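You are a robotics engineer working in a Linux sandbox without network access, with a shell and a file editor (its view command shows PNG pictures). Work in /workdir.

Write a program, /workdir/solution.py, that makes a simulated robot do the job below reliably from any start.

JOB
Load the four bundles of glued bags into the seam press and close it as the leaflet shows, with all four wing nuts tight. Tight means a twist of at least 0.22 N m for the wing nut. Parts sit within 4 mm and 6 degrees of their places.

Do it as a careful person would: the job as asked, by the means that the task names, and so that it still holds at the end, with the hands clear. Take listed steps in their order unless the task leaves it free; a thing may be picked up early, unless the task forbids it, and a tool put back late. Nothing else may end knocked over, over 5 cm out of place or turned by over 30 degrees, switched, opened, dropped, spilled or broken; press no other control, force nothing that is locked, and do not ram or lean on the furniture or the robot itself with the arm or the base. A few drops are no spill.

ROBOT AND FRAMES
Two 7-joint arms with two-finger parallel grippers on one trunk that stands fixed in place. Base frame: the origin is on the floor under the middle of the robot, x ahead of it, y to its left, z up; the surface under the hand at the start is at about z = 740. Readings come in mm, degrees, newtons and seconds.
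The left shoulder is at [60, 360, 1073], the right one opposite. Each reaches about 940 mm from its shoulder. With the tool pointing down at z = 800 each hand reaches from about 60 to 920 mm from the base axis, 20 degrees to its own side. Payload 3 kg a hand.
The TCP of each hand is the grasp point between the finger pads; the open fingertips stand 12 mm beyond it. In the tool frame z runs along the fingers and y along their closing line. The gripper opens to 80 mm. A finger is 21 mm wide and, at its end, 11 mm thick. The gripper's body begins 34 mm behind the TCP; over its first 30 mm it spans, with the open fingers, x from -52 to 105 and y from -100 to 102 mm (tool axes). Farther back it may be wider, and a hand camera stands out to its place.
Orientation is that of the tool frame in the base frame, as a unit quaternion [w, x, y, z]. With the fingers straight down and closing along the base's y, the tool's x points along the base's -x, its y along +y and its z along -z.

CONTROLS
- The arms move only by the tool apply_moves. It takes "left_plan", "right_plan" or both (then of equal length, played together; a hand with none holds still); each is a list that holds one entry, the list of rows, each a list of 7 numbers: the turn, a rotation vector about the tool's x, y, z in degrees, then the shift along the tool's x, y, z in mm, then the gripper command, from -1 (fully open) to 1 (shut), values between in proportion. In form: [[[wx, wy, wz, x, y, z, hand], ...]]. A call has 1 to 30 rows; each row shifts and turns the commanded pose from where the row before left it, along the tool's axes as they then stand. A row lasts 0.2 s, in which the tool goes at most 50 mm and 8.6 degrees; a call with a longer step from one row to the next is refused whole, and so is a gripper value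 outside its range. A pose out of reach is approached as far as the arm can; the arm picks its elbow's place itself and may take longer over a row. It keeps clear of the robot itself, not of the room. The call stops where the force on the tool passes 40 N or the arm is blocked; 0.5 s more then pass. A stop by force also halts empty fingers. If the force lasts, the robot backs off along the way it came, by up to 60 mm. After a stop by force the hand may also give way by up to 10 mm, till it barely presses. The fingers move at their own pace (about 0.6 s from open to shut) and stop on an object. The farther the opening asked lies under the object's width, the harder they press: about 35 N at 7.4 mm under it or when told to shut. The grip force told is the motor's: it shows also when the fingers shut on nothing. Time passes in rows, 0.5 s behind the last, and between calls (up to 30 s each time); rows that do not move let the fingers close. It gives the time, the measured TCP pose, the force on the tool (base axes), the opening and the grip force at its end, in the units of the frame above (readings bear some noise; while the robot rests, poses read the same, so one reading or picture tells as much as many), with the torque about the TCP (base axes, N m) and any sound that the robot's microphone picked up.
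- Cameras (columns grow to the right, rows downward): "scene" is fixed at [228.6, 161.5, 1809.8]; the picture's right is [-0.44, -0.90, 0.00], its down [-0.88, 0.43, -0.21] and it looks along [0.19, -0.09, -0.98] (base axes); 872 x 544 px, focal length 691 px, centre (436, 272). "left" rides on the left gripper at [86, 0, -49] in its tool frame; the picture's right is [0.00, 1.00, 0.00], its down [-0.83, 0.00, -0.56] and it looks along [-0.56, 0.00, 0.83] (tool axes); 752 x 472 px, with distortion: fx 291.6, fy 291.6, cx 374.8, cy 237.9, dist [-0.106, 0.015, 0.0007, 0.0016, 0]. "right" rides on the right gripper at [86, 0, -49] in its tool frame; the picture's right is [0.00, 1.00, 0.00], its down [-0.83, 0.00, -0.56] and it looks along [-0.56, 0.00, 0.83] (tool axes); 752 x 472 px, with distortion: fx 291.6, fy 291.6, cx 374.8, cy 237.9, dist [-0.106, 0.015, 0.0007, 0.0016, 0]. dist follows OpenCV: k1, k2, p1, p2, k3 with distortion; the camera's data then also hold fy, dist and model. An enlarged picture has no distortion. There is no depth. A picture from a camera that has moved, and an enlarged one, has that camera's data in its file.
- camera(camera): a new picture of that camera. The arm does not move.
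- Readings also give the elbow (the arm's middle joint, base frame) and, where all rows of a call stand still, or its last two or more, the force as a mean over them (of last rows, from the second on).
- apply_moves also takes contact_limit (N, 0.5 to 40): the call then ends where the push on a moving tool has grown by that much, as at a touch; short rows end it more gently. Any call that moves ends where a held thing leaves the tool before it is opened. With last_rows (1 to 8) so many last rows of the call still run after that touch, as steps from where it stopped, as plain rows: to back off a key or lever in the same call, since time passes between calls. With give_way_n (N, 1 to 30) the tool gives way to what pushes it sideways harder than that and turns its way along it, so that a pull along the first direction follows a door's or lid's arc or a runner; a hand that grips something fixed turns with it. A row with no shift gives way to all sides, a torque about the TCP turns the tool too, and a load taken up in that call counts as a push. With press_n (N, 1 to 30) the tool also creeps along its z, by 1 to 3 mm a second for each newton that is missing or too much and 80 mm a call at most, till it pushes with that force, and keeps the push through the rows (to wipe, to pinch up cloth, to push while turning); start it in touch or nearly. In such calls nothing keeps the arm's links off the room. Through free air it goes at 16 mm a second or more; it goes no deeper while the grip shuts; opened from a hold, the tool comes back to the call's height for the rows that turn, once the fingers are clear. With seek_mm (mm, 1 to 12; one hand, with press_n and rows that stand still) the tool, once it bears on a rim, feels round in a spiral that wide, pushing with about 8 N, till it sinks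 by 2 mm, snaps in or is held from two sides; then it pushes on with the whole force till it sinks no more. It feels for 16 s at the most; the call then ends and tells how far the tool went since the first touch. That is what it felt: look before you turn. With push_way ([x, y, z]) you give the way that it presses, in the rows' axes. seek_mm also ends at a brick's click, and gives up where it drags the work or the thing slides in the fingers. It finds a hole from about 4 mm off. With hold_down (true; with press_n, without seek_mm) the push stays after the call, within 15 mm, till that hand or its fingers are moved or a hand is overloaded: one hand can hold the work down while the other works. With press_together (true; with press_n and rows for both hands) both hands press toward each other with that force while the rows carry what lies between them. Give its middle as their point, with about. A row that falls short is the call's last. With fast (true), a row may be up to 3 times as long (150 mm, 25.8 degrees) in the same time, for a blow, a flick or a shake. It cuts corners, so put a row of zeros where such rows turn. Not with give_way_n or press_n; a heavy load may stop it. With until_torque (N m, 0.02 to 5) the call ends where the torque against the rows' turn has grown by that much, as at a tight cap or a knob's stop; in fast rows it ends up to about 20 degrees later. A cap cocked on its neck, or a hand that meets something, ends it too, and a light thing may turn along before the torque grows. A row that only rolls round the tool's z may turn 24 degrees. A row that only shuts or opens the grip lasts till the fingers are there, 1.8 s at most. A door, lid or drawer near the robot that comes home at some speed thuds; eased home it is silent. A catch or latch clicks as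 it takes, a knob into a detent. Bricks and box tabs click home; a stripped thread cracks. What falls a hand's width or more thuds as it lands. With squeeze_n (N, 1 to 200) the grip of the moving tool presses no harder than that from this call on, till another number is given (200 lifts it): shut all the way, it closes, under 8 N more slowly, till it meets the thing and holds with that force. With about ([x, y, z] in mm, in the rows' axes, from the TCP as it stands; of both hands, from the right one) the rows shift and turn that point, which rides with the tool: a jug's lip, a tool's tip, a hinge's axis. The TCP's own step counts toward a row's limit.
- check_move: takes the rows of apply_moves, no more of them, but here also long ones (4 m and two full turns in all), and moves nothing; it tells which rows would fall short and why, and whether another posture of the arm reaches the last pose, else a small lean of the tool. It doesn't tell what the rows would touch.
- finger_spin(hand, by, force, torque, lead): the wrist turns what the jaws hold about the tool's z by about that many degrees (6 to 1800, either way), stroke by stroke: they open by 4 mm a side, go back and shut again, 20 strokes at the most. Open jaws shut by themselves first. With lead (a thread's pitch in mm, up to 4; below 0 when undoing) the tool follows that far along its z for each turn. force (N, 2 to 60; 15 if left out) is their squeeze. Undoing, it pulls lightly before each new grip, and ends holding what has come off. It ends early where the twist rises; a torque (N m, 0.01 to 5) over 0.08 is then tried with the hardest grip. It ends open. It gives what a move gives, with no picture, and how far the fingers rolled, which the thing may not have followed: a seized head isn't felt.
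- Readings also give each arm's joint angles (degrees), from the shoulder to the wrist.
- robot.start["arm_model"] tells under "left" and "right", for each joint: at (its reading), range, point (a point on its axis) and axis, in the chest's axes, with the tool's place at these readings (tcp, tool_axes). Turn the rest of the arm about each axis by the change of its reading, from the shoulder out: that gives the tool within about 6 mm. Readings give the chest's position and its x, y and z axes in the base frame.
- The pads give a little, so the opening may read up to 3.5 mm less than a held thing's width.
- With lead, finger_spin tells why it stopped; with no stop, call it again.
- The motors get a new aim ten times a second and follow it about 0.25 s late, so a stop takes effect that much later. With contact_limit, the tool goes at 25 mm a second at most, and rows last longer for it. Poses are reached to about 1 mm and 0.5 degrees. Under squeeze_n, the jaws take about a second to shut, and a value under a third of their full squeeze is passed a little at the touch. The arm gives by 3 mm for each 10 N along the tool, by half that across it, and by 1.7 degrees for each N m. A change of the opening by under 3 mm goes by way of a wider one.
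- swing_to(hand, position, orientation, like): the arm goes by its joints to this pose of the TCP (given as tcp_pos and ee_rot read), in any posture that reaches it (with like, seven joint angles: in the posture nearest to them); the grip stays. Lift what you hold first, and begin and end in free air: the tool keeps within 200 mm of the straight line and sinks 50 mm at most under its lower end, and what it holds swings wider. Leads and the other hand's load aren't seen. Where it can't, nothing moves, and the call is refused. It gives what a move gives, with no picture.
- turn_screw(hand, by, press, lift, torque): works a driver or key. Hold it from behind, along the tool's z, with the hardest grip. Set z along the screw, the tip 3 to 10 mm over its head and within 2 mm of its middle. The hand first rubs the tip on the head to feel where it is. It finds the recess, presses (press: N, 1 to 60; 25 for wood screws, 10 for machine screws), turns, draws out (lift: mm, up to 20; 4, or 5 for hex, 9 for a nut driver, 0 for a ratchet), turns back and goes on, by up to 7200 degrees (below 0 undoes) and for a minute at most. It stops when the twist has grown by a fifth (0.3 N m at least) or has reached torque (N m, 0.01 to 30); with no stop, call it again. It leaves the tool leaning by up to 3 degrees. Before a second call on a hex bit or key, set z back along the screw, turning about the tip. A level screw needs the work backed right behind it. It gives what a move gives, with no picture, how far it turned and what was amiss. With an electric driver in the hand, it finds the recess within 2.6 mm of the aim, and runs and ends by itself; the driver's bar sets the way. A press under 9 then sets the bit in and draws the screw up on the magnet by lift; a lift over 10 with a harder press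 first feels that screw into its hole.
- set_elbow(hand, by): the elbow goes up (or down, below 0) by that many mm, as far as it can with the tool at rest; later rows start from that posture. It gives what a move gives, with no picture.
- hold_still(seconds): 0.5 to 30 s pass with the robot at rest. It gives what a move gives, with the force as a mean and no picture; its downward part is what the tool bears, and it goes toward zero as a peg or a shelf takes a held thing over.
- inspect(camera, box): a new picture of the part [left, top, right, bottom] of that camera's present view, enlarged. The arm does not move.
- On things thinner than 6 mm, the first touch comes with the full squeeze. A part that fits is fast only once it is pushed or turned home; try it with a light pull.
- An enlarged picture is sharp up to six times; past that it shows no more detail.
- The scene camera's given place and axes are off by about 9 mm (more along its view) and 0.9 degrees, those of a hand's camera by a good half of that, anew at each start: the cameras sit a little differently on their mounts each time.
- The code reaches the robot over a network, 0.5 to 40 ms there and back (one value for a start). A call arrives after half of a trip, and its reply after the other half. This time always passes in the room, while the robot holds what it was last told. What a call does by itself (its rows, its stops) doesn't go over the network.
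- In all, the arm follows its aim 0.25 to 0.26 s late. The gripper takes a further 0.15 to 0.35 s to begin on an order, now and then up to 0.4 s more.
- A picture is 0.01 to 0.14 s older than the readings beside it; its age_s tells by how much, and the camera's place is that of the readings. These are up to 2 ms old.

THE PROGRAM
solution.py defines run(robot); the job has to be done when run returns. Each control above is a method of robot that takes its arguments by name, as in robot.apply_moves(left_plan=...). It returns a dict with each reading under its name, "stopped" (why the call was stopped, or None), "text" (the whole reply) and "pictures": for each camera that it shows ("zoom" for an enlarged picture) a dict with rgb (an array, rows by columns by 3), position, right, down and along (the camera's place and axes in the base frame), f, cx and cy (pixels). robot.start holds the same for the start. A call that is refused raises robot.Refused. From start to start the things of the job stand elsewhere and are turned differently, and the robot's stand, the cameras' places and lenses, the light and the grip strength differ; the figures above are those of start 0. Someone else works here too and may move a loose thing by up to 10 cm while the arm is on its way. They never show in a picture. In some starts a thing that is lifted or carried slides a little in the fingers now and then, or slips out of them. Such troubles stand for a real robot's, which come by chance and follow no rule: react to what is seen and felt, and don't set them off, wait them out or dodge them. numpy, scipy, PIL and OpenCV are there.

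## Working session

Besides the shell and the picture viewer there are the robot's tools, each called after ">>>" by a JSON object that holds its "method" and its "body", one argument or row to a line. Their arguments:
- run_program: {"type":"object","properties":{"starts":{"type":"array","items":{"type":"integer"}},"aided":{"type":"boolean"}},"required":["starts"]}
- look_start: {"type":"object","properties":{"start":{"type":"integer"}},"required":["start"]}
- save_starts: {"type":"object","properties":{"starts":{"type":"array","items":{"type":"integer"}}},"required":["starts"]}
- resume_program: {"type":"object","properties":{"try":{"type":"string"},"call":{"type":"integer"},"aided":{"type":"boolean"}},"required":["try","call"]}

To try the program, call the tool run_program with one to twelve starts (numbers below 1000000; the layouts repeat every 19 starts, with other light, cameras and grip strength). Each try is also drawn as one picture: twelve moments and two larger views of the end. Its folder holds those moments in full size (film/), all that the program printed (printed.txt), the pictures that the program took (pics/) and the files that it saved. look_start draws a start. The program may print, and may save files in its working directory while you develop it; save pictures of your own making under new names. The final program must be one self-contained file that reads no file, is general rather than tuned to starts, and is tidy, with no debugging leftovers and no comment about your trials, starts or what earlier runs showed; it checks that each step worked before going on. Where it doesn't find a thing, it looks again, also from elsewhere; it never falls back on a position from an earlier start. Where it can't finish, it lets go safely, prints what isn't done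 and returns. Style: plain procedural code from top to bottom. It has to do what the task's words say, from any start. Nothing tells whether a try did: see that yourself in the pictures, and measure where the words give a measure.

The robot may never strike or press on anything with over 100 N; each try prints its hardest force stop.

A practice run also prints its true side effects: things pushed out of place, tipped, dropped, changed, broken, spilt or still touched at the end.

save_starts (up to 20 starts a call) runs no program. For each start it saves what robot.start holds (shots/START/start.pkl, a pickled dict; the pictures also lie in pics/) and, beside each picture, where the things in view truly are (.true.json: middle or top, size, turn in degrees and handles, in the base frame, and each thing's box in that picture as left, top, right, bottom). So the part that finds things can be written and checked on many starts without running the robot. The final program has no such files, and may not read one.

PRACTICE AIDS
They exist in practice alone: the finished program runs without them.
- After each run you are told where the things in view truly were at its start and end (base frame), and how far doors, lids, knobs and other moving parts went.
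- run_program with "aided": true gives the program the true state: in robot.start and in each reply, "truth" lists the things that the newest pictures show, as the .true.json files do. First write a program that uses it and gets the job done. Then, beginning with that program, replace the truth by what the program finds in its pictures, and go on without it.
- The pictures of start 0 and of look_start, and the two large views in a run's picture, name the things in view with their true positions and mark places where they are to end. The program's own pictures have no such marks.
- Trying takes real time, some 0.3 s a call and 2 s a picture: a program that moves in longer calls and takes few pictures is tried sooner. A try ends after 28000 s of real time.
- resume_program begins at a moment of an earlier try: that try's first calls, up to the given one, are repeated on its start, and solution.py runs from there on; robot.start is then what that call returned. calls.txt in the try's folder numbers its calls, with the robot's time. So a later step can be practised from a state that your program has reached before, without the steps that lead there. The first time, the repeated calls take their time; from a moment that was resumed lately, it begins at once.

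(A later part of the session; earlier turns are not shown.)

View /workdir/runs/002_start3/pics/000_scene.png

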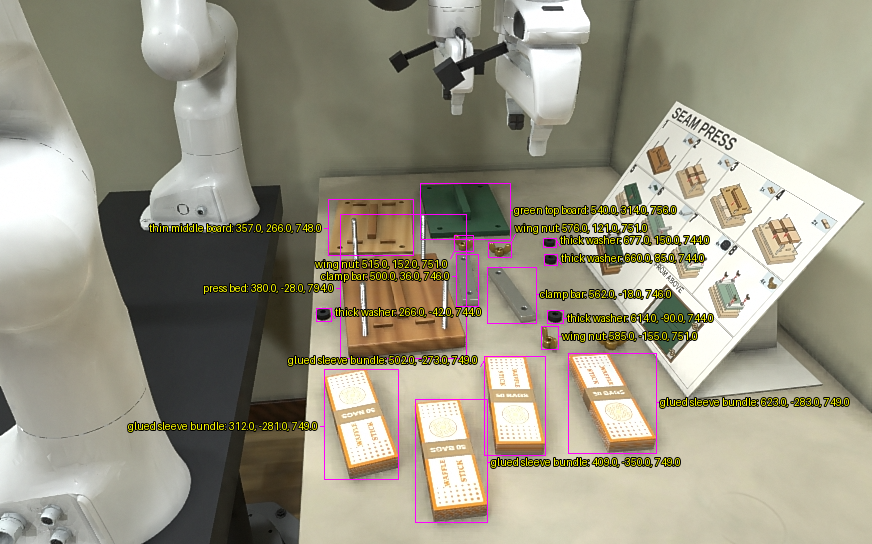

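```bash
cd /workdir; mkdir -p dev; cat > dev/base.py <<'EOF'
import numpy as np, cv2, pickle
from scipy.spatial.transform import Rotation as Rot

DOWN = np.array([[-1., 0, 0], [0, 1, 0], [0, 0, -1]])
S = {}

def rz(d):
    return Rot.from_euler('z', d, degrees=True).as_matrix()
def ry(d):
    return Rot.from_euler('y', d, degrees=True).as_matrix()
def qmat(q):
    return Rot.from_quat([q[1], q[2], q[3], q[0]]).as_matrix()
def note(r):
    S['last'] = r
    return r
def pose(h):
    r = S['last']
    return np.array(r[h + '_tcp_pos'], float), qmat(r[h + '_ee_rot'])
def rows_to(p0, R0, p1, R1, g, step=40., ang=8.):
    rv = Rot.from_matrix(R0.T @ R1).as_rotvec(degrees=True)
    n = max(1, int(np.ceil(max(np.linalg.norm(p1 - p0) / step, np.linalg.norm(rv) / ang))))
    rows = []
    R = R0
    for i in range(n):
        d = R.T @ (p1 - p0) / n
        rows.append([*(rv / n), *d, g])
        R = R @ Rot.from_rotvec(rv / n, degrees=True).as_matrix()
    return [[float(v) for v in r] for r in rows]
def go(robot, h, p, R, g=-1, step=40., **kw):
    p0, R0 = pose(h)
    rows = rows_to(p0, R0, np.array(p, float), R, g, step)
    for i in range(0, len(rows), 30):
        r = note(robot.apply_moves(**{h + '_plan': [rows[i:i + 30]]}, **kw))
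    p1, R1 = pose(h)
    print(h, 'go', np.round(p, 1), 'err', np.round(p1 - p, 1), np.round(Rot.from_matrix(R.T @ R1).as_rotvec(degrees=True), 2), r['stopped'], 't', r['time'], list(r.get('pictures', {})))
    return r
EOF
cat dev/base.py > solution.py; cat >> solution.py <<'EOF'

def run(robot):
    note(robot.start)
    print(robot.start.keys())
    print([m for m in dir(robot) if not m.startswith('_')])
    r = go(robot, 'right', [450, -250, 1050], DOWN)
    print(r['text'])
    print(r.keys())
    r = go(robot, 'left', [560, 200, 1050], ry(-15) @ DOWN)
    r = robot.camera(camera='left')
    print(r['text'])
    for b in ([150, 100, 400, 260], [350, 100, 600, 260], [150, 230, 400, 390], [350, 230, 600, 390]):
        r = robot.inspect(camera='left', box=b)
        print(r['text'])
        print({k: (v if k != 'rgb' else v.shape) for k, v in r['pictures']['zoom'].items()})
    r = go(robot, 'left', [400, 74, 1000], ry(34) @ DOWN)
    r = robot.camera(camera='left')
    r = robot.inspect(camera='left', box=[200, 130, 550, 350])
EOF
```

```text
(no output)
```

>>> {"method": "run_program", "body": {
  "starts": [0],
  "aided": true
}}

```text
start 0: the program ran to its end; ended at 8 s after 10 calls; force stops 0; side effects: none; picture: runs/003_start0/film.png
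truly, at the start (base frame, mm): press bed middle [400.0, 74.0, 794.0], turned -89.0 degrees; glued sleeve bundle middle [327.0, -224.0, 749.0], turned 99.0 degrees; glued sleeve bundle middle [410.0, -185.0, 749.0], turned -90.0 degrees; thin middle board middle [352.0, 367.0, 748.0], turned -91.0 degrees; glued sleeve bundle middle [482.0, -154.0, 749.0], turned -90.0 degrees; glued sleeve bundle middle [576.0, -181.0, 749.0], turned -90.0 degrees; green top board middle [562.0, 428.0, 756.0], turned -98.0 degrees; clamp bar middle [513.0, 90.0, 746.0], turned 0.0 degrees; clamp bar middle [586.0, -10.0, 746.0], turned 21.0 degrees; thick washer middle [655.0, 36.0, 744.0], turned -62.0 degrees; thick washer middle [630.0, 179.0, 744.0], turned -171.0 degrees; thick washer middle [289.0, -89.0, 744.0], turned -67.0 degrees; thick washer middle [662.0, 231.0, 744.0], turned 87.0 degrees; wing nut middle [531.0, 228.0, 751.0], turned 117.0 degrees; wing nut middle [572.0, 157.0, 751.0], turned 147.0 degrees; wing nut middle [269.0, 88.0, 751.0], turned 80.0 degrees
truly, at the end (base frame, mm): press bed middle [400.0, 74.0, 794.0], turned -89.0 degrees; glued sleeve bundle middle [327.0, -224.0, 749.0], turned 99.0 degrees; glued sleeve bundle middle [410.0, -185.0, 749.0], turned -90.0 degrees; thin middle board middle [352.0, 367.0, 748.0], turned -91.0 degrees; glued sleeve bundle middle [482.0, -154.0, 749.0], turned -90.0 degrees; glued sleeve bundle middle [576.0, -181.0, 749.0], turned -90.0 degrees; green top board middle [562.0, 428.0, 756.0], turned -98.0 degrees; clamp bar middle [513.0, 90.0, 746.0], turned 0.0 degrees; clamp bar middle [586.0, -10.0, 746.0], turned 21.0 degrees; thick washer middle [655.0, 36.0, 744.0], turned -62.0 degrees; thick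 washer middle [630.0, 179.0, 744.0], turned -171.0 degrees; thick washer middle [289.0, -89.0, 744.0], turned -67.0 degrees; thick washer middle [662.0, 231.0, 744.0], turned 87.0 degrees; wing nut middle [531.0, 228.0, 751.0], turned 117.0 degrees; wing nut middle [572.0, 157.0, 751.0], turned 147.0 degrees; wing nut middle [269.0, 88.0, 751.0], turned 80.0 degrees
.0, 1004.6]
left_ee_rot: [0.0, 0.0, 1.0, 0.0]
left_force: [-0.3, 0.1, 0.9]
left_torque: [0.01, -0.02, 0.0]
left_opening: 80.0
left_gripper_force: 0.1
left_joint angles: [-18.7, -17.1, 0.4, 147.7, 0.2, 49.4, -18.4]
left_elbow: [47.8, 354.0, 1399.5]
right_tcp_pos: [451.1, -250.0, 1048.7]
right_ee_rot: [0.0, 0.0, 1.0, 0.0]
right_force: [0.2, -0.5, 0.3]
right_torque: [0.01, 0.04, -0.03]
right_opening: 80.2
right_gripper_force: 0.0
right_joint angles: [15.2, -23.4, 0.3, 146.4, 0.1, 57.1, 15.5]
right_elbow: [11.2, -374.4, 1396.7]
right joints allow a turn about the tool's z of: [110.0, -270.0]
chest position: [-0.8, -0.0, 1074.0]
chest axes: [[1.0, 0.0, 0.0001], [0.0, 1.0, 0.0001], [-0.0001, -0.0001, 1.0]]
dict_keys(['stopped', 'text', 'time', 'left_tcp_pos', 'left_ee_rot', 'left_force', 'left_torque', 'left_opening', 'left_gripper_force', 'left_joint angles', 'left_elbow', 'right_tcp_pos', 'right_ee_rot', 'right_force', 'right_torque', 'right_opening', 'right_gripper_force', 'right_joint angles', 'right_elbow', "right joints allow a turn about the tool's z of", 'chest position', 'chest axes', 'truth', 'pictures'])
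left go [ 560  200 1050] err [-3.7  0.4  1.2] [-0.01  0.18 -0.11] None t 5.4 []
taken
2.68 times; it has an f, cx and cy of its own
{'position': array([ 460.7,  199. , 1076.2]), 'right': array([-0.0039,  1.    ,  0.0029]), 'down': array([6.569e-01, 4.000e-04, 7.540e-01]), 'along': array([ 0.7539,  0.0049, -0.6569]), 'f': 780.8, 'cx': 674.4, 'cy': 408.4, 'age_s': 0.032, 'rgb': (472, 752, 3)}
2.70 times; it has an f, cx and cy of its own
{'position': array([ 460.3,  199.3, 1074.9]), 'right': array([-0.0038,  1.    ,  0.001 ]), 'down': array([0.6545, 0.0018, 0.7561]), 'along': array([ 0.7561,  0.0035, -0.6545]), 'f': 786.6, 'cx': 78.1, 'cy': 408.2, 'age_s': 0.048, 'rgb': (472, 752, 3)}
2.66 times; it has an f, cx and cy of its own
{'position': array([ 460.3,  199.3, 1074.9]), 'right': array([-3.6e-03,  1.0e+00,  8.0e-04]), 'down': array([0.6543, 0.0018, 0.7563]), 'along': array([ 0.7563,  0.0032, -0.6543]), 'f': 776.8, 'cx': 674.2, 'cy': 22.8, 'age_s': 0.035, 'rgb': (472, 752, 3)}
2.68 times; it has an f, cx and cy of its own
{'position': array([ 460.4,  199.5, 1074.9]), 'right': array([-3.2e-03,  1.0e+00,  1.0e-04]), 'down': array([0.6538, 0.0021, 0.7567]), 'along': array([ 0.7567,  0.0024, -0.6538]), 'f': 782.9, 'cx': 78.4, 'cy': 22.8, 'age_s': 0.039, 'rgb': (472, 752, 3)}
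left go [ 400   74 1000] err [ 3.1 -0.3 -1.2] [-0.07 -0.39  0.22] None t 7.6 []
```

```bash
cd /workdir; ls runs/003_start0 runs/003_start0/*/; cat runs/003_start0/calls.txt | cut -c1-300; head -8 runs/003_start0/printed.txt; cat runs/003_start0/pics/*left.json | head -3
```

```text
runs/003_start0:
calls.txt
film
film.png
pics
printed.txt
solution.py

runs/003_start0/film/:
00_0s.png
01_0s.png
02_0s.png
03_5s.png
04_5s.png
05_5s.png
06_5s.png
07_5s.png
08_5s.png
09_8s.png
10_8s.png
11_8s.png

runs/003_start0/pics/:
000_left.json
000_left.png
000_right.json
000_right.png
000_scene.json
000_scene.png
004_left.json
004_left.png
005_zoom.json
005_zoom.png
006_zoom.json
006_zoom.png
007_zoom.json
007_zoom.png
008_zoom.json
008_zoom.png
010_left.json
010_left.png
011_zoom.json
011_zoom.png
1 3.3 s apply_moves
2 5.4 s apply_moves
3 5.4 s camera
4 5.4 s inspect
5 5.5 s inspect
6 5.5 s inspect
7 5.6 s inspect
8 7.6 s apply_moves
9 7.6 s camera
10 7.7 s inspect
dict_keys(['stopped', 'text', 'time', 'left_tcp_pos', 'left_ee_rot', 'left_force', 'left_torque', 'left_opening', 'left_gripper_force', 'left_joint angles', 'left_elbow', 'right_tcp_pos', 'right_ee_rot', 'right_force', 'right_torque', 'right_opening', 'right_gripper_force', 'right_joint angles', 'right_elbow', 'chest position', 'chest axes', 'truth', 'pictures', 'arm_model'])
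['Refused', 'start']
right go [ 450 -250 1050] err [ 1.1  0.  -1.3] [0. 0. 0.] None t 3.3 []
time: 3.3
left_tcp_pos: [458.5, 491.0, 1004.6]
left_ee_rot: [0.0, 0.0, 1.0, 0.0]
left_force: [-0.3, 0.1, 0.9]
left_torque: [0.01, -0.02, 0.0]
{"position": [371.5, 490.1, 1053.3], "right": [0.0, 1.0, -0.0007], "down": [0.827, 0.0005, 0.5622], "along": [0.5622, -0.0006, -0.827], "f": 291.6, "cx": 374.8, "cy": 237.9, "fy": 291.6, "dist": [-0.106, 0.015, 0.0007, 0.0016, 0], "model": "radial", "age_s": 0.02}{"position": [460.8, 199.1, 1076.5], "right": [-0.0036, 1.0, 0.0029], "down": [0.6574, 0.0001, 0.7535], "along": [0.7535, 0.0046, -0.6574], "f": 291.6, "cx": 374.8, "cy": 237.9, "fy": 291.6, "dist": [-0.106, 0.015, 0.0007, 0.0016, 0], "model": "radial", "age_s": 0.045}{"position": [357.7, 74.0, 1087.0], "right": [0.0055, 1.0, 0.0005], "down": [0.9999, -0.0055, 0.0106], "along": [0.0106, 0.0004, -0.9999], "f": 291.6, "cx": 374.8, "cy": 237.9, "fy": 291.6, "dist": [-0.106, 0.015, 0.0007, 0.0016, 0], "model": "radial", "age_s": 0.028}
```

```bash
cd /workdir; python3 -c "
from PIL import Image
W=Image.new('RGB',(752*2,472*2))
for k,n in enumerate([5,6,7,8]): W.paste(Image.open(f'runs/003_start0/pics/00{n}_zoom.png'),((k%2)*752,(k//2)*472))
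W.rotate(180).save('pics/leaf.png')
W=Image.new('RGB',(752*2,472*2))
for k,n in enumerate(['004_left','010_left','011_zoom']): W.paste(Image.open(f'runs/003_start0/pics/{n}.png'),((k%2)*752,(k//2)*472))
W.save('pics/a.png')
"
```

```text
(no output)
```

View /workdir/pics/leaf.png

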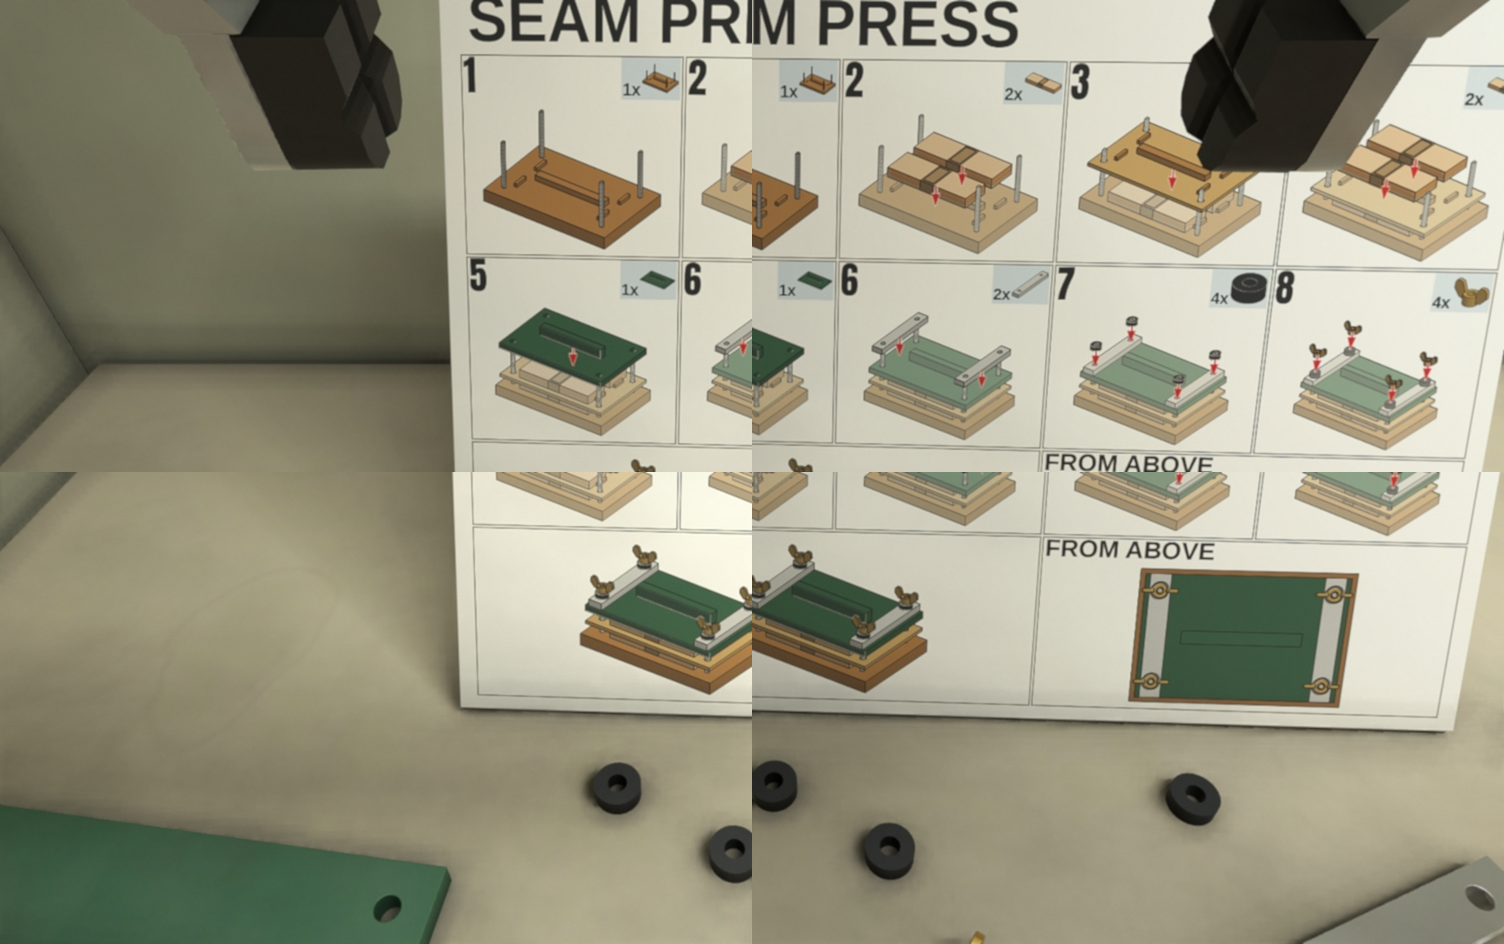

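View /workdir/pics/a.png

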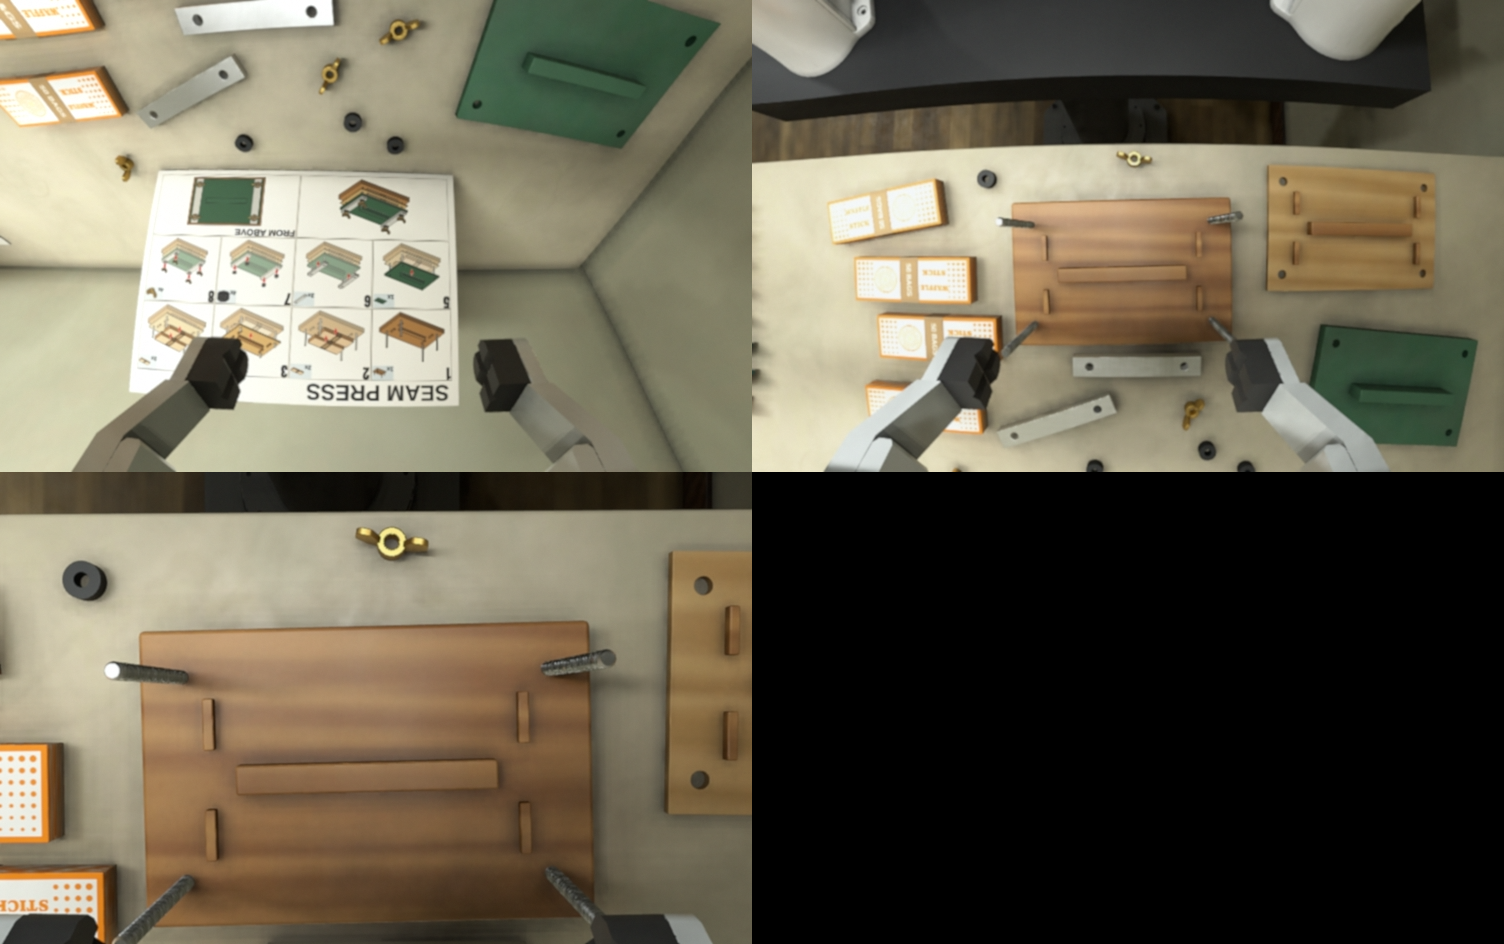

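```bash
cd /workdir; cat >> dev/base.py <<'EOF'

CAM_P = np.array([86., 0, -49])
SHOTS = []
def cam_pose_for(target, dist, yaw, tilt):
    R = rz(yaw) @ ry(tilt) @ DOWN
    along = R @ np.array([-0.562, 0, 0.827])
    c = np.array(target, float) - dist * along
    return c - R @ CAM_P, R
def shot(robot, h, target=None, size=None, tag=''):
    if target is None:
        r = robot.camera(camera=h); pic = r['pictures'][h]
    else:
        p, R = pose(h)
        c = p + R @ CAM_P
        d = R.T @ (np.array(target, float) - c)
        x, y, z = d @ [0, 1, 0], d @ [-0.827, 0, -0.562], d @ [-0.562, 0, 0.827]
        r2 = (x * x + y * y) / z / z
        k = 1 - 0.106 * r2 + 0.015 * r2 * r2
        u, v = 374.8 + 291.6 * k * x / z, 237.9 + 291.6 * k * y / z
        w = 291.6 * size / z / 2
        box = [int(max(0, u - w)), int(max(0, v - w * 472 / 752)), int(min(752, u + w)), int(min(472, v + w * 472 / 752))]
        r = robot.inspect(camera=h, box=box); pic = r['pictures']['zoom']
    SHOTS.append(dict(pic=pic, hand=h, tag=tag, read={k: v for k, v in S['last'].items() if k != 'pictures'}, reply={k: v for k, v in r.items() if k != 'pictures'}))
    return pic
def save():
    pickle.dump(SHOTS, open('shots.pkl', 'wb'))
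EOF
cat dev/base.py > solution.py; cat >> solution.py <<'EOF'

def run(robot):
    import time
    t0 = time.time()
    note(robot.start)
    print(robot.start['arm_model'])
    print(robot.start['truth'][:2])
    go(robot, 'right', [400, -450, 1050], DOWN)
    bed = [400, 74, 780]
    def view(t, dist, yaw, tilt, size, tag):
        p, R = cam_pose_for(t, dist, yaw, tilt)
        r = go(robot, 'left', p, R)
        note(robot.hold_still(seconds=0.6))
        print(r.get("left joints allow a turn about the tool's z of"), r['left_joint angles'])
        shot(robot, 'left', t, size, tag)
    for yaw, tilt, dist in [(0, 34, 280), (0, 0, 280), (0, -15, 280), (-45, 0, 280), (-90, 0, 300), (-90, 25, 300), (-135, 0, 280), (-170, 0, 280), (-90, 0, 400), (0, 0, 400), (45, 0, 300), (80, 10, 300), (0, 20, 300)]:
        view(bed, dist, yaw, tilt, 380, 'bed')
    for yaw, tilt in [(0, 34), (0, -5), (-90, 0)]:
        view([352, 367, 748], 240, yaw, tilt, 320, 'mid')
    for yaw, tilt in [(0, 34), (0, -5), (-90, 0)]:
        view([562, 428, 750], 240, yaw, tilt, 320, 'top')
    for yaw, tilt in [(27, 34), (27, -10), (-63, 0)]:
        view([531, 228, 751], 170, yaw, tilt, 90, 'nut')
    for yaw, tilt in [(0, 34), (0, -10)]:
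        view([630, 179, 745], 170, yaw, tilt, 90, 'washer')
    for yaw, tilt in [(21, 34), (21, 10)]:
        view([586, -10, 746], 240, yaw, tilt, 200, 'bar')
    save()
    print(time.time() - t0)
EOF
```

```text
(no output)
```

>>> {"method": "run_program", "body": {
  "starts": [0],
  "aided": true
}}

```text
start 0: the program ran to its end; ended at 91 s after 79 calls; force stops 0; side effects: none; picture: runs/004_start0/film.png
truly, at the start (base frame, mm): press bed middle [400.0, 74.0, 794.0], turned -89.0 degrees; glued sleeve bundle middle [327.0, -224.0, 749.0], turned 99.0 degrees; glued sleeve bundle middle [410.0, -185.0, 749.0], turned -90.0 degrees; thin middle board middle [352.0, 367.0, 748.0], turned -91.0 degrees; glued sleeve bundle middle [482.0, -154.0, 749.0], turned -90.0 degrees; glued sleeve bundle middle [576.0, -181.0, 749.0], turned -90.0 degrees; green top board middle [562.0, 428.0, 756.0], turned -98.0 degrees; clamp bar middle [513.0, 90.0, 746.0], turned 0.0 degrees; clamp bar middle [586.0, -10.0, 746.0], turned 21.0 degrees; thick washer middle [655.0, 36.0, 744.0], turned -62.0 degrees; thick washer middle [630.0, 179.0, 744.0], turned -171.0 degrees; thick washer middle [289.0, -89.0, 744.0], turned -67.0 degrees; thick washer middle [662.0, 231.0, 744.0], turned 87.0 degrees; wing nut middle [531.0, 228.0, 751.0], turned 117.0 degrees; wing nut middle [572.0, 157.0, 751.0], turned 147.0 degrees; wing nut middle [269.0, 88.0, 751.0], turned 80.0 degrees
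truly, at the end (base frame, mm): press bed middle [400.0, 74.0, 794.0], turned -89.0 degrees; glued sleeve bundle middle [327.0, -224.0, 749.0], turned 99.0 degrees; glued sleeve bundle middle [410.0, -185.0, 749.0], turned -90.0 degrees; thin middle board middle [352.0, 367.0, 748.0], turned -91.0 degrees; glued sleeve bundle middle [482.0, -154.0, 749.0], turned -90.0 degrees; glued sleeve bundle middle [576.0, -181.0, 749.0], turned -90.0 degrees; green top board middle [613.0, 390.0, 756.0], turned -93.0 degrees; clamp bar middle [513.0, 90.0, 746.0], turned 0.0 degrees; clamp bar middle [586.0, -10.0, 746.0], turned 21.0 degrees; thick washer middle [655.0, 36.0, 744.0], turned -62.0 degrees; thick washer middle [630.0, 179.0, 744.0], turned -171.0 degrees; thick washer middle [289.0, -89.0, 744.0], turned -67.0 degrees; thick washer middle [662.0, 231.0, 744.0], turned 87.0 degrees; wing nut middle [531.0, 228.0, 751.0], turned 117.0 degrees; wing nut middle [572.0, 157.0, 751.0], turned 147.0 degrees; wing nut middle [269.0, 88.0, 751.0], turned 80.0 degrees
ft go [ 261.2   74.  1061.8] err [-1.2  2.7  3.2] [ 0.    0.23 -0.11] None t 36.2 []
[320.0, -110.0] [7.9, -48.4, 41.7, 151.9, 31.7, 71.4, 27.5]
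left go [341.6  15.6 979.1] err [ 0.2 -3.  -2.3] [-0.15  0.06 -0.03] None t 39.0 []
[300.0, -60.0] [-21.7, -29.2, 71.9, 142.6, 35.5, 53.3, 69.6]
left go [391.9  27.9 990.4] err [-1.6  0.6  0.2] [-0.07 -0.06 -0.4 ] None t 41.7 []
[320.0, -40.0] [-29.8, -28.1, 71.0, 140.7, 45.7, 53.5, 91.0]
left go [390.5  74.  995.3] err [ 2.5 -1.4  0.2] [-0.25 -0.3   0.07] None t 45.5 []
[230.0, -120.0] [-26.1, -8.2, 61.4, 132.6, 19.1, 69.4, 24.4]
left go [395.1 367.  899.3] err [ 0.8 -0.5 -0.2] [-0.02  0.19  0.47] None t 48.7 []
[210.0, -110.0] [-42.9, 2.3, 41.8, 143.2, -2.1, 69.3, 0.3]
left go [290.3 367.  892.7] err [24.4  0.6  1.4] [-0.11  9.93  0.12] None t 51.3 []
[160.0, -170.0] [-49.7, -53.5, 66.3, 173.7, 58.4, 59.8, -40.9]
left go [352.  415.9 897.5] err [0.3 0.9 0.3] [-0.41 -0.08 -0.16] None t 55.5 []
[90.0, -270.0] [-51.1, -33.8, 52.6, 171.7, 44.9, 39.0, -131.0]
left go [605.1 428.  901.3] err [-0.6 -0.6  1.8] [-0.14 -0.03  0.08] None t 59.5 []
[190.0, -160.0] [-136.8, -55.1, 116.0, 94.0, 34.7, 95.1, -31.7]
left go [500.3 428.  894.7] err [ 0.4  0.8 -0.7] [ 0.34 -0.04 -0.01] None t 62.1 []
[240.0, -170.0] [-97.0, -34.4, 93.4, 146.4, 58.6, 41.9, -50.0]
left go [562.  476.9 899.5] err [-2.1 -1.4 -1.3] [-0.    0.16  0.32] None t 66.2 []
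[100.0, -260.0] [-126.3, -24.8, 114.2, 132.7, 34.5, 42.0, -127.3]
left go [569.6 247.7 832.3] err [ 3.   1.6 -0.4] [-0.21 -0.12 -0.53] None t 71.0 []
[220.0, -120.0] [-122.5, -55.1, 119.3, 105.0, 56.9, 91.4, -0.8]
left go [508.5 216.5 839.5] err [-0.4 -1.2 -0.9] [ 0.22 -0.21  0.05] None t 73.8 []
[270.0, -120.0] [-77.7, -52.8, 106.6, 140.8, 75.5, 42.0, -1.3]
left go [526.7 236.5 842.6] err [0.2 1.1 1.2] [0.22 0.14 0.18] None t 77.9 []
[150.0, -210.0] [-92.8, -39.4, 111.7, 136.3, 58.1, 44.1, -87.8]
left go [673.3 179.  826.3] err [-3.  -1.4  1.3] [ 0.14  0.08 -0.08] None t 81.3 []
[210.0, -130.0] [-135.4, -71.1, 124.1, 63.7, 52.1, 104.6, -7.0]
left go [604.7 179.  833.5] err [0.8 2.8 1. ] [-0.24 -0.1  -0.09] None t 84.1 []
[220.0, -140.0] [-93.9, -56.9, 112.9, 122.4, 74.8, 46.0, -26.3]
left go [626.2   5.4 897.3] err [-2.5 -0.2  0.3] [-0.23  0.02 -0.16] None t 87.1 []
[240.0, -90.0] [-122.8, -62.2, 124.8, 68.7, 63.4, 103.7, 24.4]
left go [565.3 -17.9 901.7] err [ 3.3 -0.1 -1.6] [ 0.15 -0.05 -0.05] None t 90.3 []
[250.0, -100.0] [-92.4, -55.6, 111.9, 98.7, 60.5, 76.3, 22.4]
57.84018611907959
```

```bash
cd /workdir; head -c 3500 runs/004_start0/printed.txt; ls runs/004_start0; cat > dev/an1.py <<'EOF'
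import pickle,numpy as np,cv2
from base import *
np.set_printoptions(suppress=True,linewidth=200,precision=2)
D=pickle.load(open('/workdir/runs/004_start0/shots.pkl','rb'))
for s in D:
    p=np.array(s['read']['left_tcp_pos']);R=qmat(s['read']['left_ee_rot']);c=s['pic']
    C=np.array([c['right'],c['down'],c['along']]).T
    M=R.T@C
    print(s['tag'],p,R.T@(c['position']-p),Rot.from_matrix(np.array([[0,1,0],[-.827,0,-.562],[-.562,0,.827]])@M).as_rotvec(degrees=True),c['f'], list(s['reply'].keys()))
ims=[s['pic']['rgb'] for s in D]
print([i.shape for i in ims])
def sheet(ims,n,name):
    ims=[cv2.resize(i,(752,472)) for i in ims]
    while len(ims)%n: ims.append(ims[0]*0)
    cv2.imwrite(name,np.vstack([np.hstack(ims[i:i+n]) for i in range(0,len(ims),n)])[:,:,::-1])
sheet([ims[i] for i in (1,4,13,14,16,17)],2,'/workdir/pics/a.png')
sheet(ims[19:25],2,'/workdir/pics/b.png')
EOF
cd dev; python3 an1.py
```

```text
{'left': {'at': [-18.7, -17.11, 0.42, 147.71, 0.17, 49.4, -18.42], 'range': [[-164.0, 164.0], [-99.0, 99.0], [-164.0, 164.0], [6.0, 174.0], [-164.0, 164.0], [-33.0, 179.0], [-209.0, 119.0]], 'point': [[60.0, 360.0, 0.0], [60.0, 360.0, 0.0], [-28.1, 330.2, 302.0], [46.8, 354.9, 326.3], [374.5, 463.7, 139.0], [374.5, 463.7, 139.0], [457.9, 491.5, 32.0]], 'axis': [[0.0, 0.0, -1.0], [-0.3206, 0.9472, 0.0], [0.2787, 0.0943, -0.9557], [-0.314, 0.9494, 0.0021], [-0.7204, -0.2397, 0.6508], [-0.3159, 0.9488, -0.0002], [0.0, 0.0002, 1.0]], 'slides': [False, False, False, False, False, False, False], 'tcp': [457.9, 491.5, -68.0], 'tool_axes': [[-1.0, 0.0001, 0.0], [0.0001, 1.0, -0.0002], [0.0, -0.0002, -1.0]]}, 'right': {'at': [22.94, 31.93, 4.65, 85.95, -2.78, 62.23, 28.19], 'range': [[-164.0, 164.0], [-99.0, 99.0], [-164.0, 164.0], [6.0, 174.0], [-164.0, 164.0], [-33.0, 179.0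], [-209.0, 119.0]], 'point': [[60.0, -360.0, 0.0], [60.0, -360.0, 0.0], [213.9, -294.9, 268.2], [275.6, -261.5, 224.7], [610.8, -86.4, 118.7], [610.8, -86.4, 118.7], [688.3, -44.8, 11.7]], 'axis': [[0.0, 0.0, 1.0], [-0.3898, 0.9209, 0.0], [0.4871, 0.2062, 0.8487], [-0.4519, 0.891, 0.0429], [0.7799, 0.418, -0.4659], [-0.4723, 0.8814, 0.0001], [-0.0001, 0.0, -1.0]], 'slides': [False, False, False, False, False, False, False], 'tcp': [688.3, -44.8, -88.3], 'tool_axes': [[-1.0, 0.0, 0.0001], [0.0, 1.0, 0.0], [-0.0001, 0.0, -1.0]]}}
[{'name': 'press bed', 'centre': [400.0, 74.0, 794.0], 'size': [248.0, 164.0, 109.0], 'yaw': -89.0, 'tilt': 0, 'foot_top_z': [740.0, 849.0]}, {'name': 'glued sleeve bundle', 'centre': [327.0, -224.0, 749.0], 'size': [160.0, 55.0, 18.0], 'yaw': 99.0, 'tilt': 0, 'foot_top_z': [740.0, 758.0]}]
right go [ 400 -450 1050] err [ 1.6  0.4 -5. ] [0. 0. 0.] None t 4.1 []
left go [442.9  74.  971.3] err [-2.5  2.7  1.3] [ 0.04 -0.28  0.25] None t 7.5 []
[290.0, -90.0] [5.3, 12.9, 26.1, 117.3, 11.8, 80.5, 27.1]
left go [328.6  74.  962.6] err [ 1.2 -3.4 -0.4] [-0.11  0.34 -0.11] None t 10.9 []
[260.0, -110.0] [13.7, -19.7, 34.6, 153.8, 16.1, 44.1, 35.0]
left go [283.8  74.  937.9] err [-0.7  1.8  1.2] [ 0.31 -0.17 -0.27] None t 12.9 []
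[290.0, -100.0] [16.6, -29.5, 46.7, 167.2, 17.5, 27.2, 45.9]
left go [349.5 124.5 962.6] err [1.4 0.5 0.5] [ 0.04  0.11 -0.08] None t 15.8 []
[210.0, -170.0] [21.2, -21.5, 19.0, 157.9, 10.1, 43.1, -13.4]
left go [400.  156.6 979.1] err [ 1.1  0.6 -1.7] [-0.    0.16  0.49] None t 18.6 []
[190.0, -220.0] [24.1, -18.2, 7.1, 153.3, 2.9, 44.8, -61.7]
left go [400.   64.7 995.4] err [-0.6 -1.8  2. ] [-0.2   0.4  -0.21] None t 21.9 []
[170.0, -150.0] [26.0, -0.7, 21.7, 129.3, -17.5, 71.4, -33.7]
left go [450.5 124.5 962.6] err [ 0.7  0.1 -2.9] [ 0.33 -0.49  0.33] None t 25.0 []
[100.0, -220.0] [22.4, -6.0, 8.6, 143.6, 1.9, 42.7, -105.8]
left go [470.3  86.4 962.6] err [-0.4 -0.4  0.4] [ 0.12 -0.1   0.02] None t 27.6 []
[70.0, -250.0] [24.7, -0.6, 9.2, 136.7, 0.1, 44.0, -136.4]
left go [ 400.   212.8 1061.8] err [ 0.5 -1.2 -0.4] [-0.24 -0.24  0.16] None t 32.0 []
[190.0, -240.0] [13.3, -31.4, 9.7, 150.5, 5.9, 60.4, -71.4]
left go [ 261.2   74.  1061.8] err [-1.2  2.7  3.2] [ 0.    0.23 -0.11] None t 36.2 []
[320.0, -110.0] [7.9, -48.4, 41.7, 151.9, 31.7, 71.4, 27.5]
left go [341.6  15.6 979.1] err [ 0.2 -3.  -2.3] [-0.15  0.06 -0.03] None t 39.0 []
[300.0, -60.0] [-21.7, -29.2, 71.9, 142.6, 35.5, 53.3, 69.6]
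left go [391.9  27.9 990.4] err [-1.6  0.6  0.2] [-0.07 -0.06 -0.4 ] None t 41.7 []
[320.0, -40.0] [-29.8, -28.1, 71.0, 140.7, 45.7,calls.txt
film
film.png
pics
printed.txt
shots.pkl
solution.py
bed [440.3  76.7 972.6] [ 86.39  -0.62 -49.47] [ 0.06  0.13 -0.01] 513.3 ['stopped', 'text', '1.76 times; it has an f, cx and cy of its own', 'truth']
bed [329.8  70.7 962.2] [ 84.5    0.37 -49.09] [-0.05  0.06 -0.09] 512.3 ['stopped', 'text', '1.76 times; it has an f, cx and cy of its own', 'truth']
bed [283.1  75.4 939.3] [ 86.98  -0.34 -47.74] [0.02 0.12 0.01] 516.0 ['stopped', 'text', '1.77 times; it has an f, cx and cy of its own', 'truth']
bed [350.8 124.9 963.1] [ 85.4   -2.03 -48.64] [-0.01 -0.04 -0.18] 513.1 ['stopped', 'text', '1.76 times; it has an f, cx and cy of its own', 'truth']
bed [401.  157.3 977.5] [ 84.16  -1.99 -48.18] [ 0.16  0.01 -0.04] 554.3 ['stopped', 'text', '1.90 times; it has an f, cx and cy of its own', 'truth']
bed [399.4  62.9 997.4] [ 84.06  -0.53 -46.27] [ 0.02 -0.19 -0.03] 559.8 ['stopped', 'text', '1.92 times; it has an f, cx and cy of its own', 'truth']
bed [451.  124.7 959.6] [ 84.84  -0.49 -49.43] [ 0.09 -0.03 -0.08] 508.4 ['stopped', 'text', '1.74 times; it has an f, cx and cy of its own', 'truth']
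bed [469.8  86.2 963.2] [ 84.24   1.49 -48.4 ] [-0.05  0.03 -0.  ] 511.3 ['stopped', 'text', '1.75 times; it has an f, cx and cy of its own', 'truth']
bed [ 400.5  211.6 1061.2] [ 84.69  -0.23 -49.96] [ 0.01 -0.02 -0.25] 761.2 ['stopped', 'text', '2.61 times; it has an f, cx and cy of its own', 'truth']
bed [ 260.3   76.7 1064.9] [ 87.79   1.19 -46.82] [ 0.1   0.05 -0.1 ] 770.0 ['stopped', 'text', '2.64 times; it has an f, cx and cy of its own', 'truth']
bed [342.   12.7 976.8] [ 86.65   2.16 -48.54] [ 0.03 -0.13 -0.03] 552.6 ['stopped', 'text', '1.90 times; it has an f, cx and cy of its own', 'truth']
bed [390.4  28.6 990.4] [ 86.35   0.01 -48.42] [-0.08  0.06 -0.03] 553.9 ['stopped', 'text', '1.90 times; it has an f, cx and cy of its own', 'truth']
bed [393.3  73.  995.3] [ 87.32  -0.66 -48.08] [-0.13  0.18  0.1 ] 551.9 ['stopped', 'text', '1.89 times; it has an f, cx and cy of its own', 'truth']
mid [397.3 365.9 899.9] [ 85.66  -1.23 -46.38] [ 0.04 -0.13 -0.01] 526.2 ['stopped', 'text', '1.80 times; it has an f, cx and cy of its own', 'truth']
mid [314.7 367.6 893.3] [ 86.39  -1.94 -48.33] [-0.1  -0.06 -0.15] 506.4 ['stopped', 'text', '1.74 times; it has an f, cx and cy of its own', 'truth']
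mid [352.2 416.7 897.9] [ 85.54  -1.39 -46.83] [ 0.    0.01 -0.03] 525.4 ['stopped', 'text', '1.80 times; it has an f, cx and cy of its own', 'truth']
top [604.5 427.3 903. ] [ 87.16  -2.39 -48.48] [-0.02 -0.01  0.04] 528.7 ['stopped', 'text', '1.81 times; it has an f, cx and cy of its own', 'truth']
top [500.9 428.8 894.2] [ 87.13   0.05 -47.38] [ 0.04 -0.06  0.06] 521.1 ['stopped', 'text', '1.79 times; it has an f, cx and cy of its own', 'truth']
top [559.9 475.5 898.6] [ 86.94  -0.1  -49.45] [-0.03 -0.01  0.08] 519.5 ['stopped', 'text', '1.78 times; it has an f, cx and cy of its own', 'truth']
nut [572.7 248.9 831.9] [ 85.97  -1.18 -46.78] [ 0.07 -0.02  0.07] 1398.7 ['stopped', 'text', '4.80 times; it has an f, cx and cy of its own', 'truth']
nut [508.  215.1 838.4] [ 86.08   0.34 -48.46] [-0.    0.1  -0.15] 1399.6 ['stopped', 'text', '4.80 times; it has an f, cx and cy of its own', 'truth']
nut [527.  237.7 843.8] [ 86.33  -2.09 -47.55] [-0.04  0.06 -0.08] 1416.3 ['stopped', 'text', '4.86 times; it has an f, cx and cy of its own', 'truth']
washer [670.7 177.9 827.7] [ 86.55  -0.16 -46.62] [-0.07  0.04  0.05] 1417.7 ['stopped', 'text', '4.86 times; it has an f, cx and cy of its own', 'truth']
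washer [605.6 181.7 834.5] [ 86.82   0.24 -48.26] [ 0.18 -0.04 -0.2 ] 1398.7 ['stopped', 'text', '4.80 times; it has an f, cx and cy of its own', 'truth']
bar [623.9   5.2 897.2] [ 86.58  -0.77 -47.69] [ 0.08 -0.05 -0.05] 873.8 ['stopped', 'text', '3.00 times; it has an f, cx and cy of its own', 'truth']
bar [568.7 -17.9 899.8] [ 85.51   1.53 -49.96] [-0.11 -0.07  0.05] 866.5 ['stopped', 'text', '2.97 times; it has an f, cx and cy of its own', 'truth']
[(472, 752, 3), (472, 752, 3), (472, 752, 3), (472, 752, 3), (472, 752, 3), (472, 752, 3), (472, 752, 3), (472, 752, 3), (472, 752, 3), (472, 752, 3), (472, 752, 3), (472, 752, 3), (472, 752, 3), (472, 752, 3), (472, 752, 3), (472, 752, 3), (472, 752, 3), (472, 752, 3), (472, 752, 3), (472, 752, 3), (472, 752, 3), (472, 752, 3), (472, 752, 3), (472, 752, 3), (472, 752, 3), (472, 752, 3)]
```

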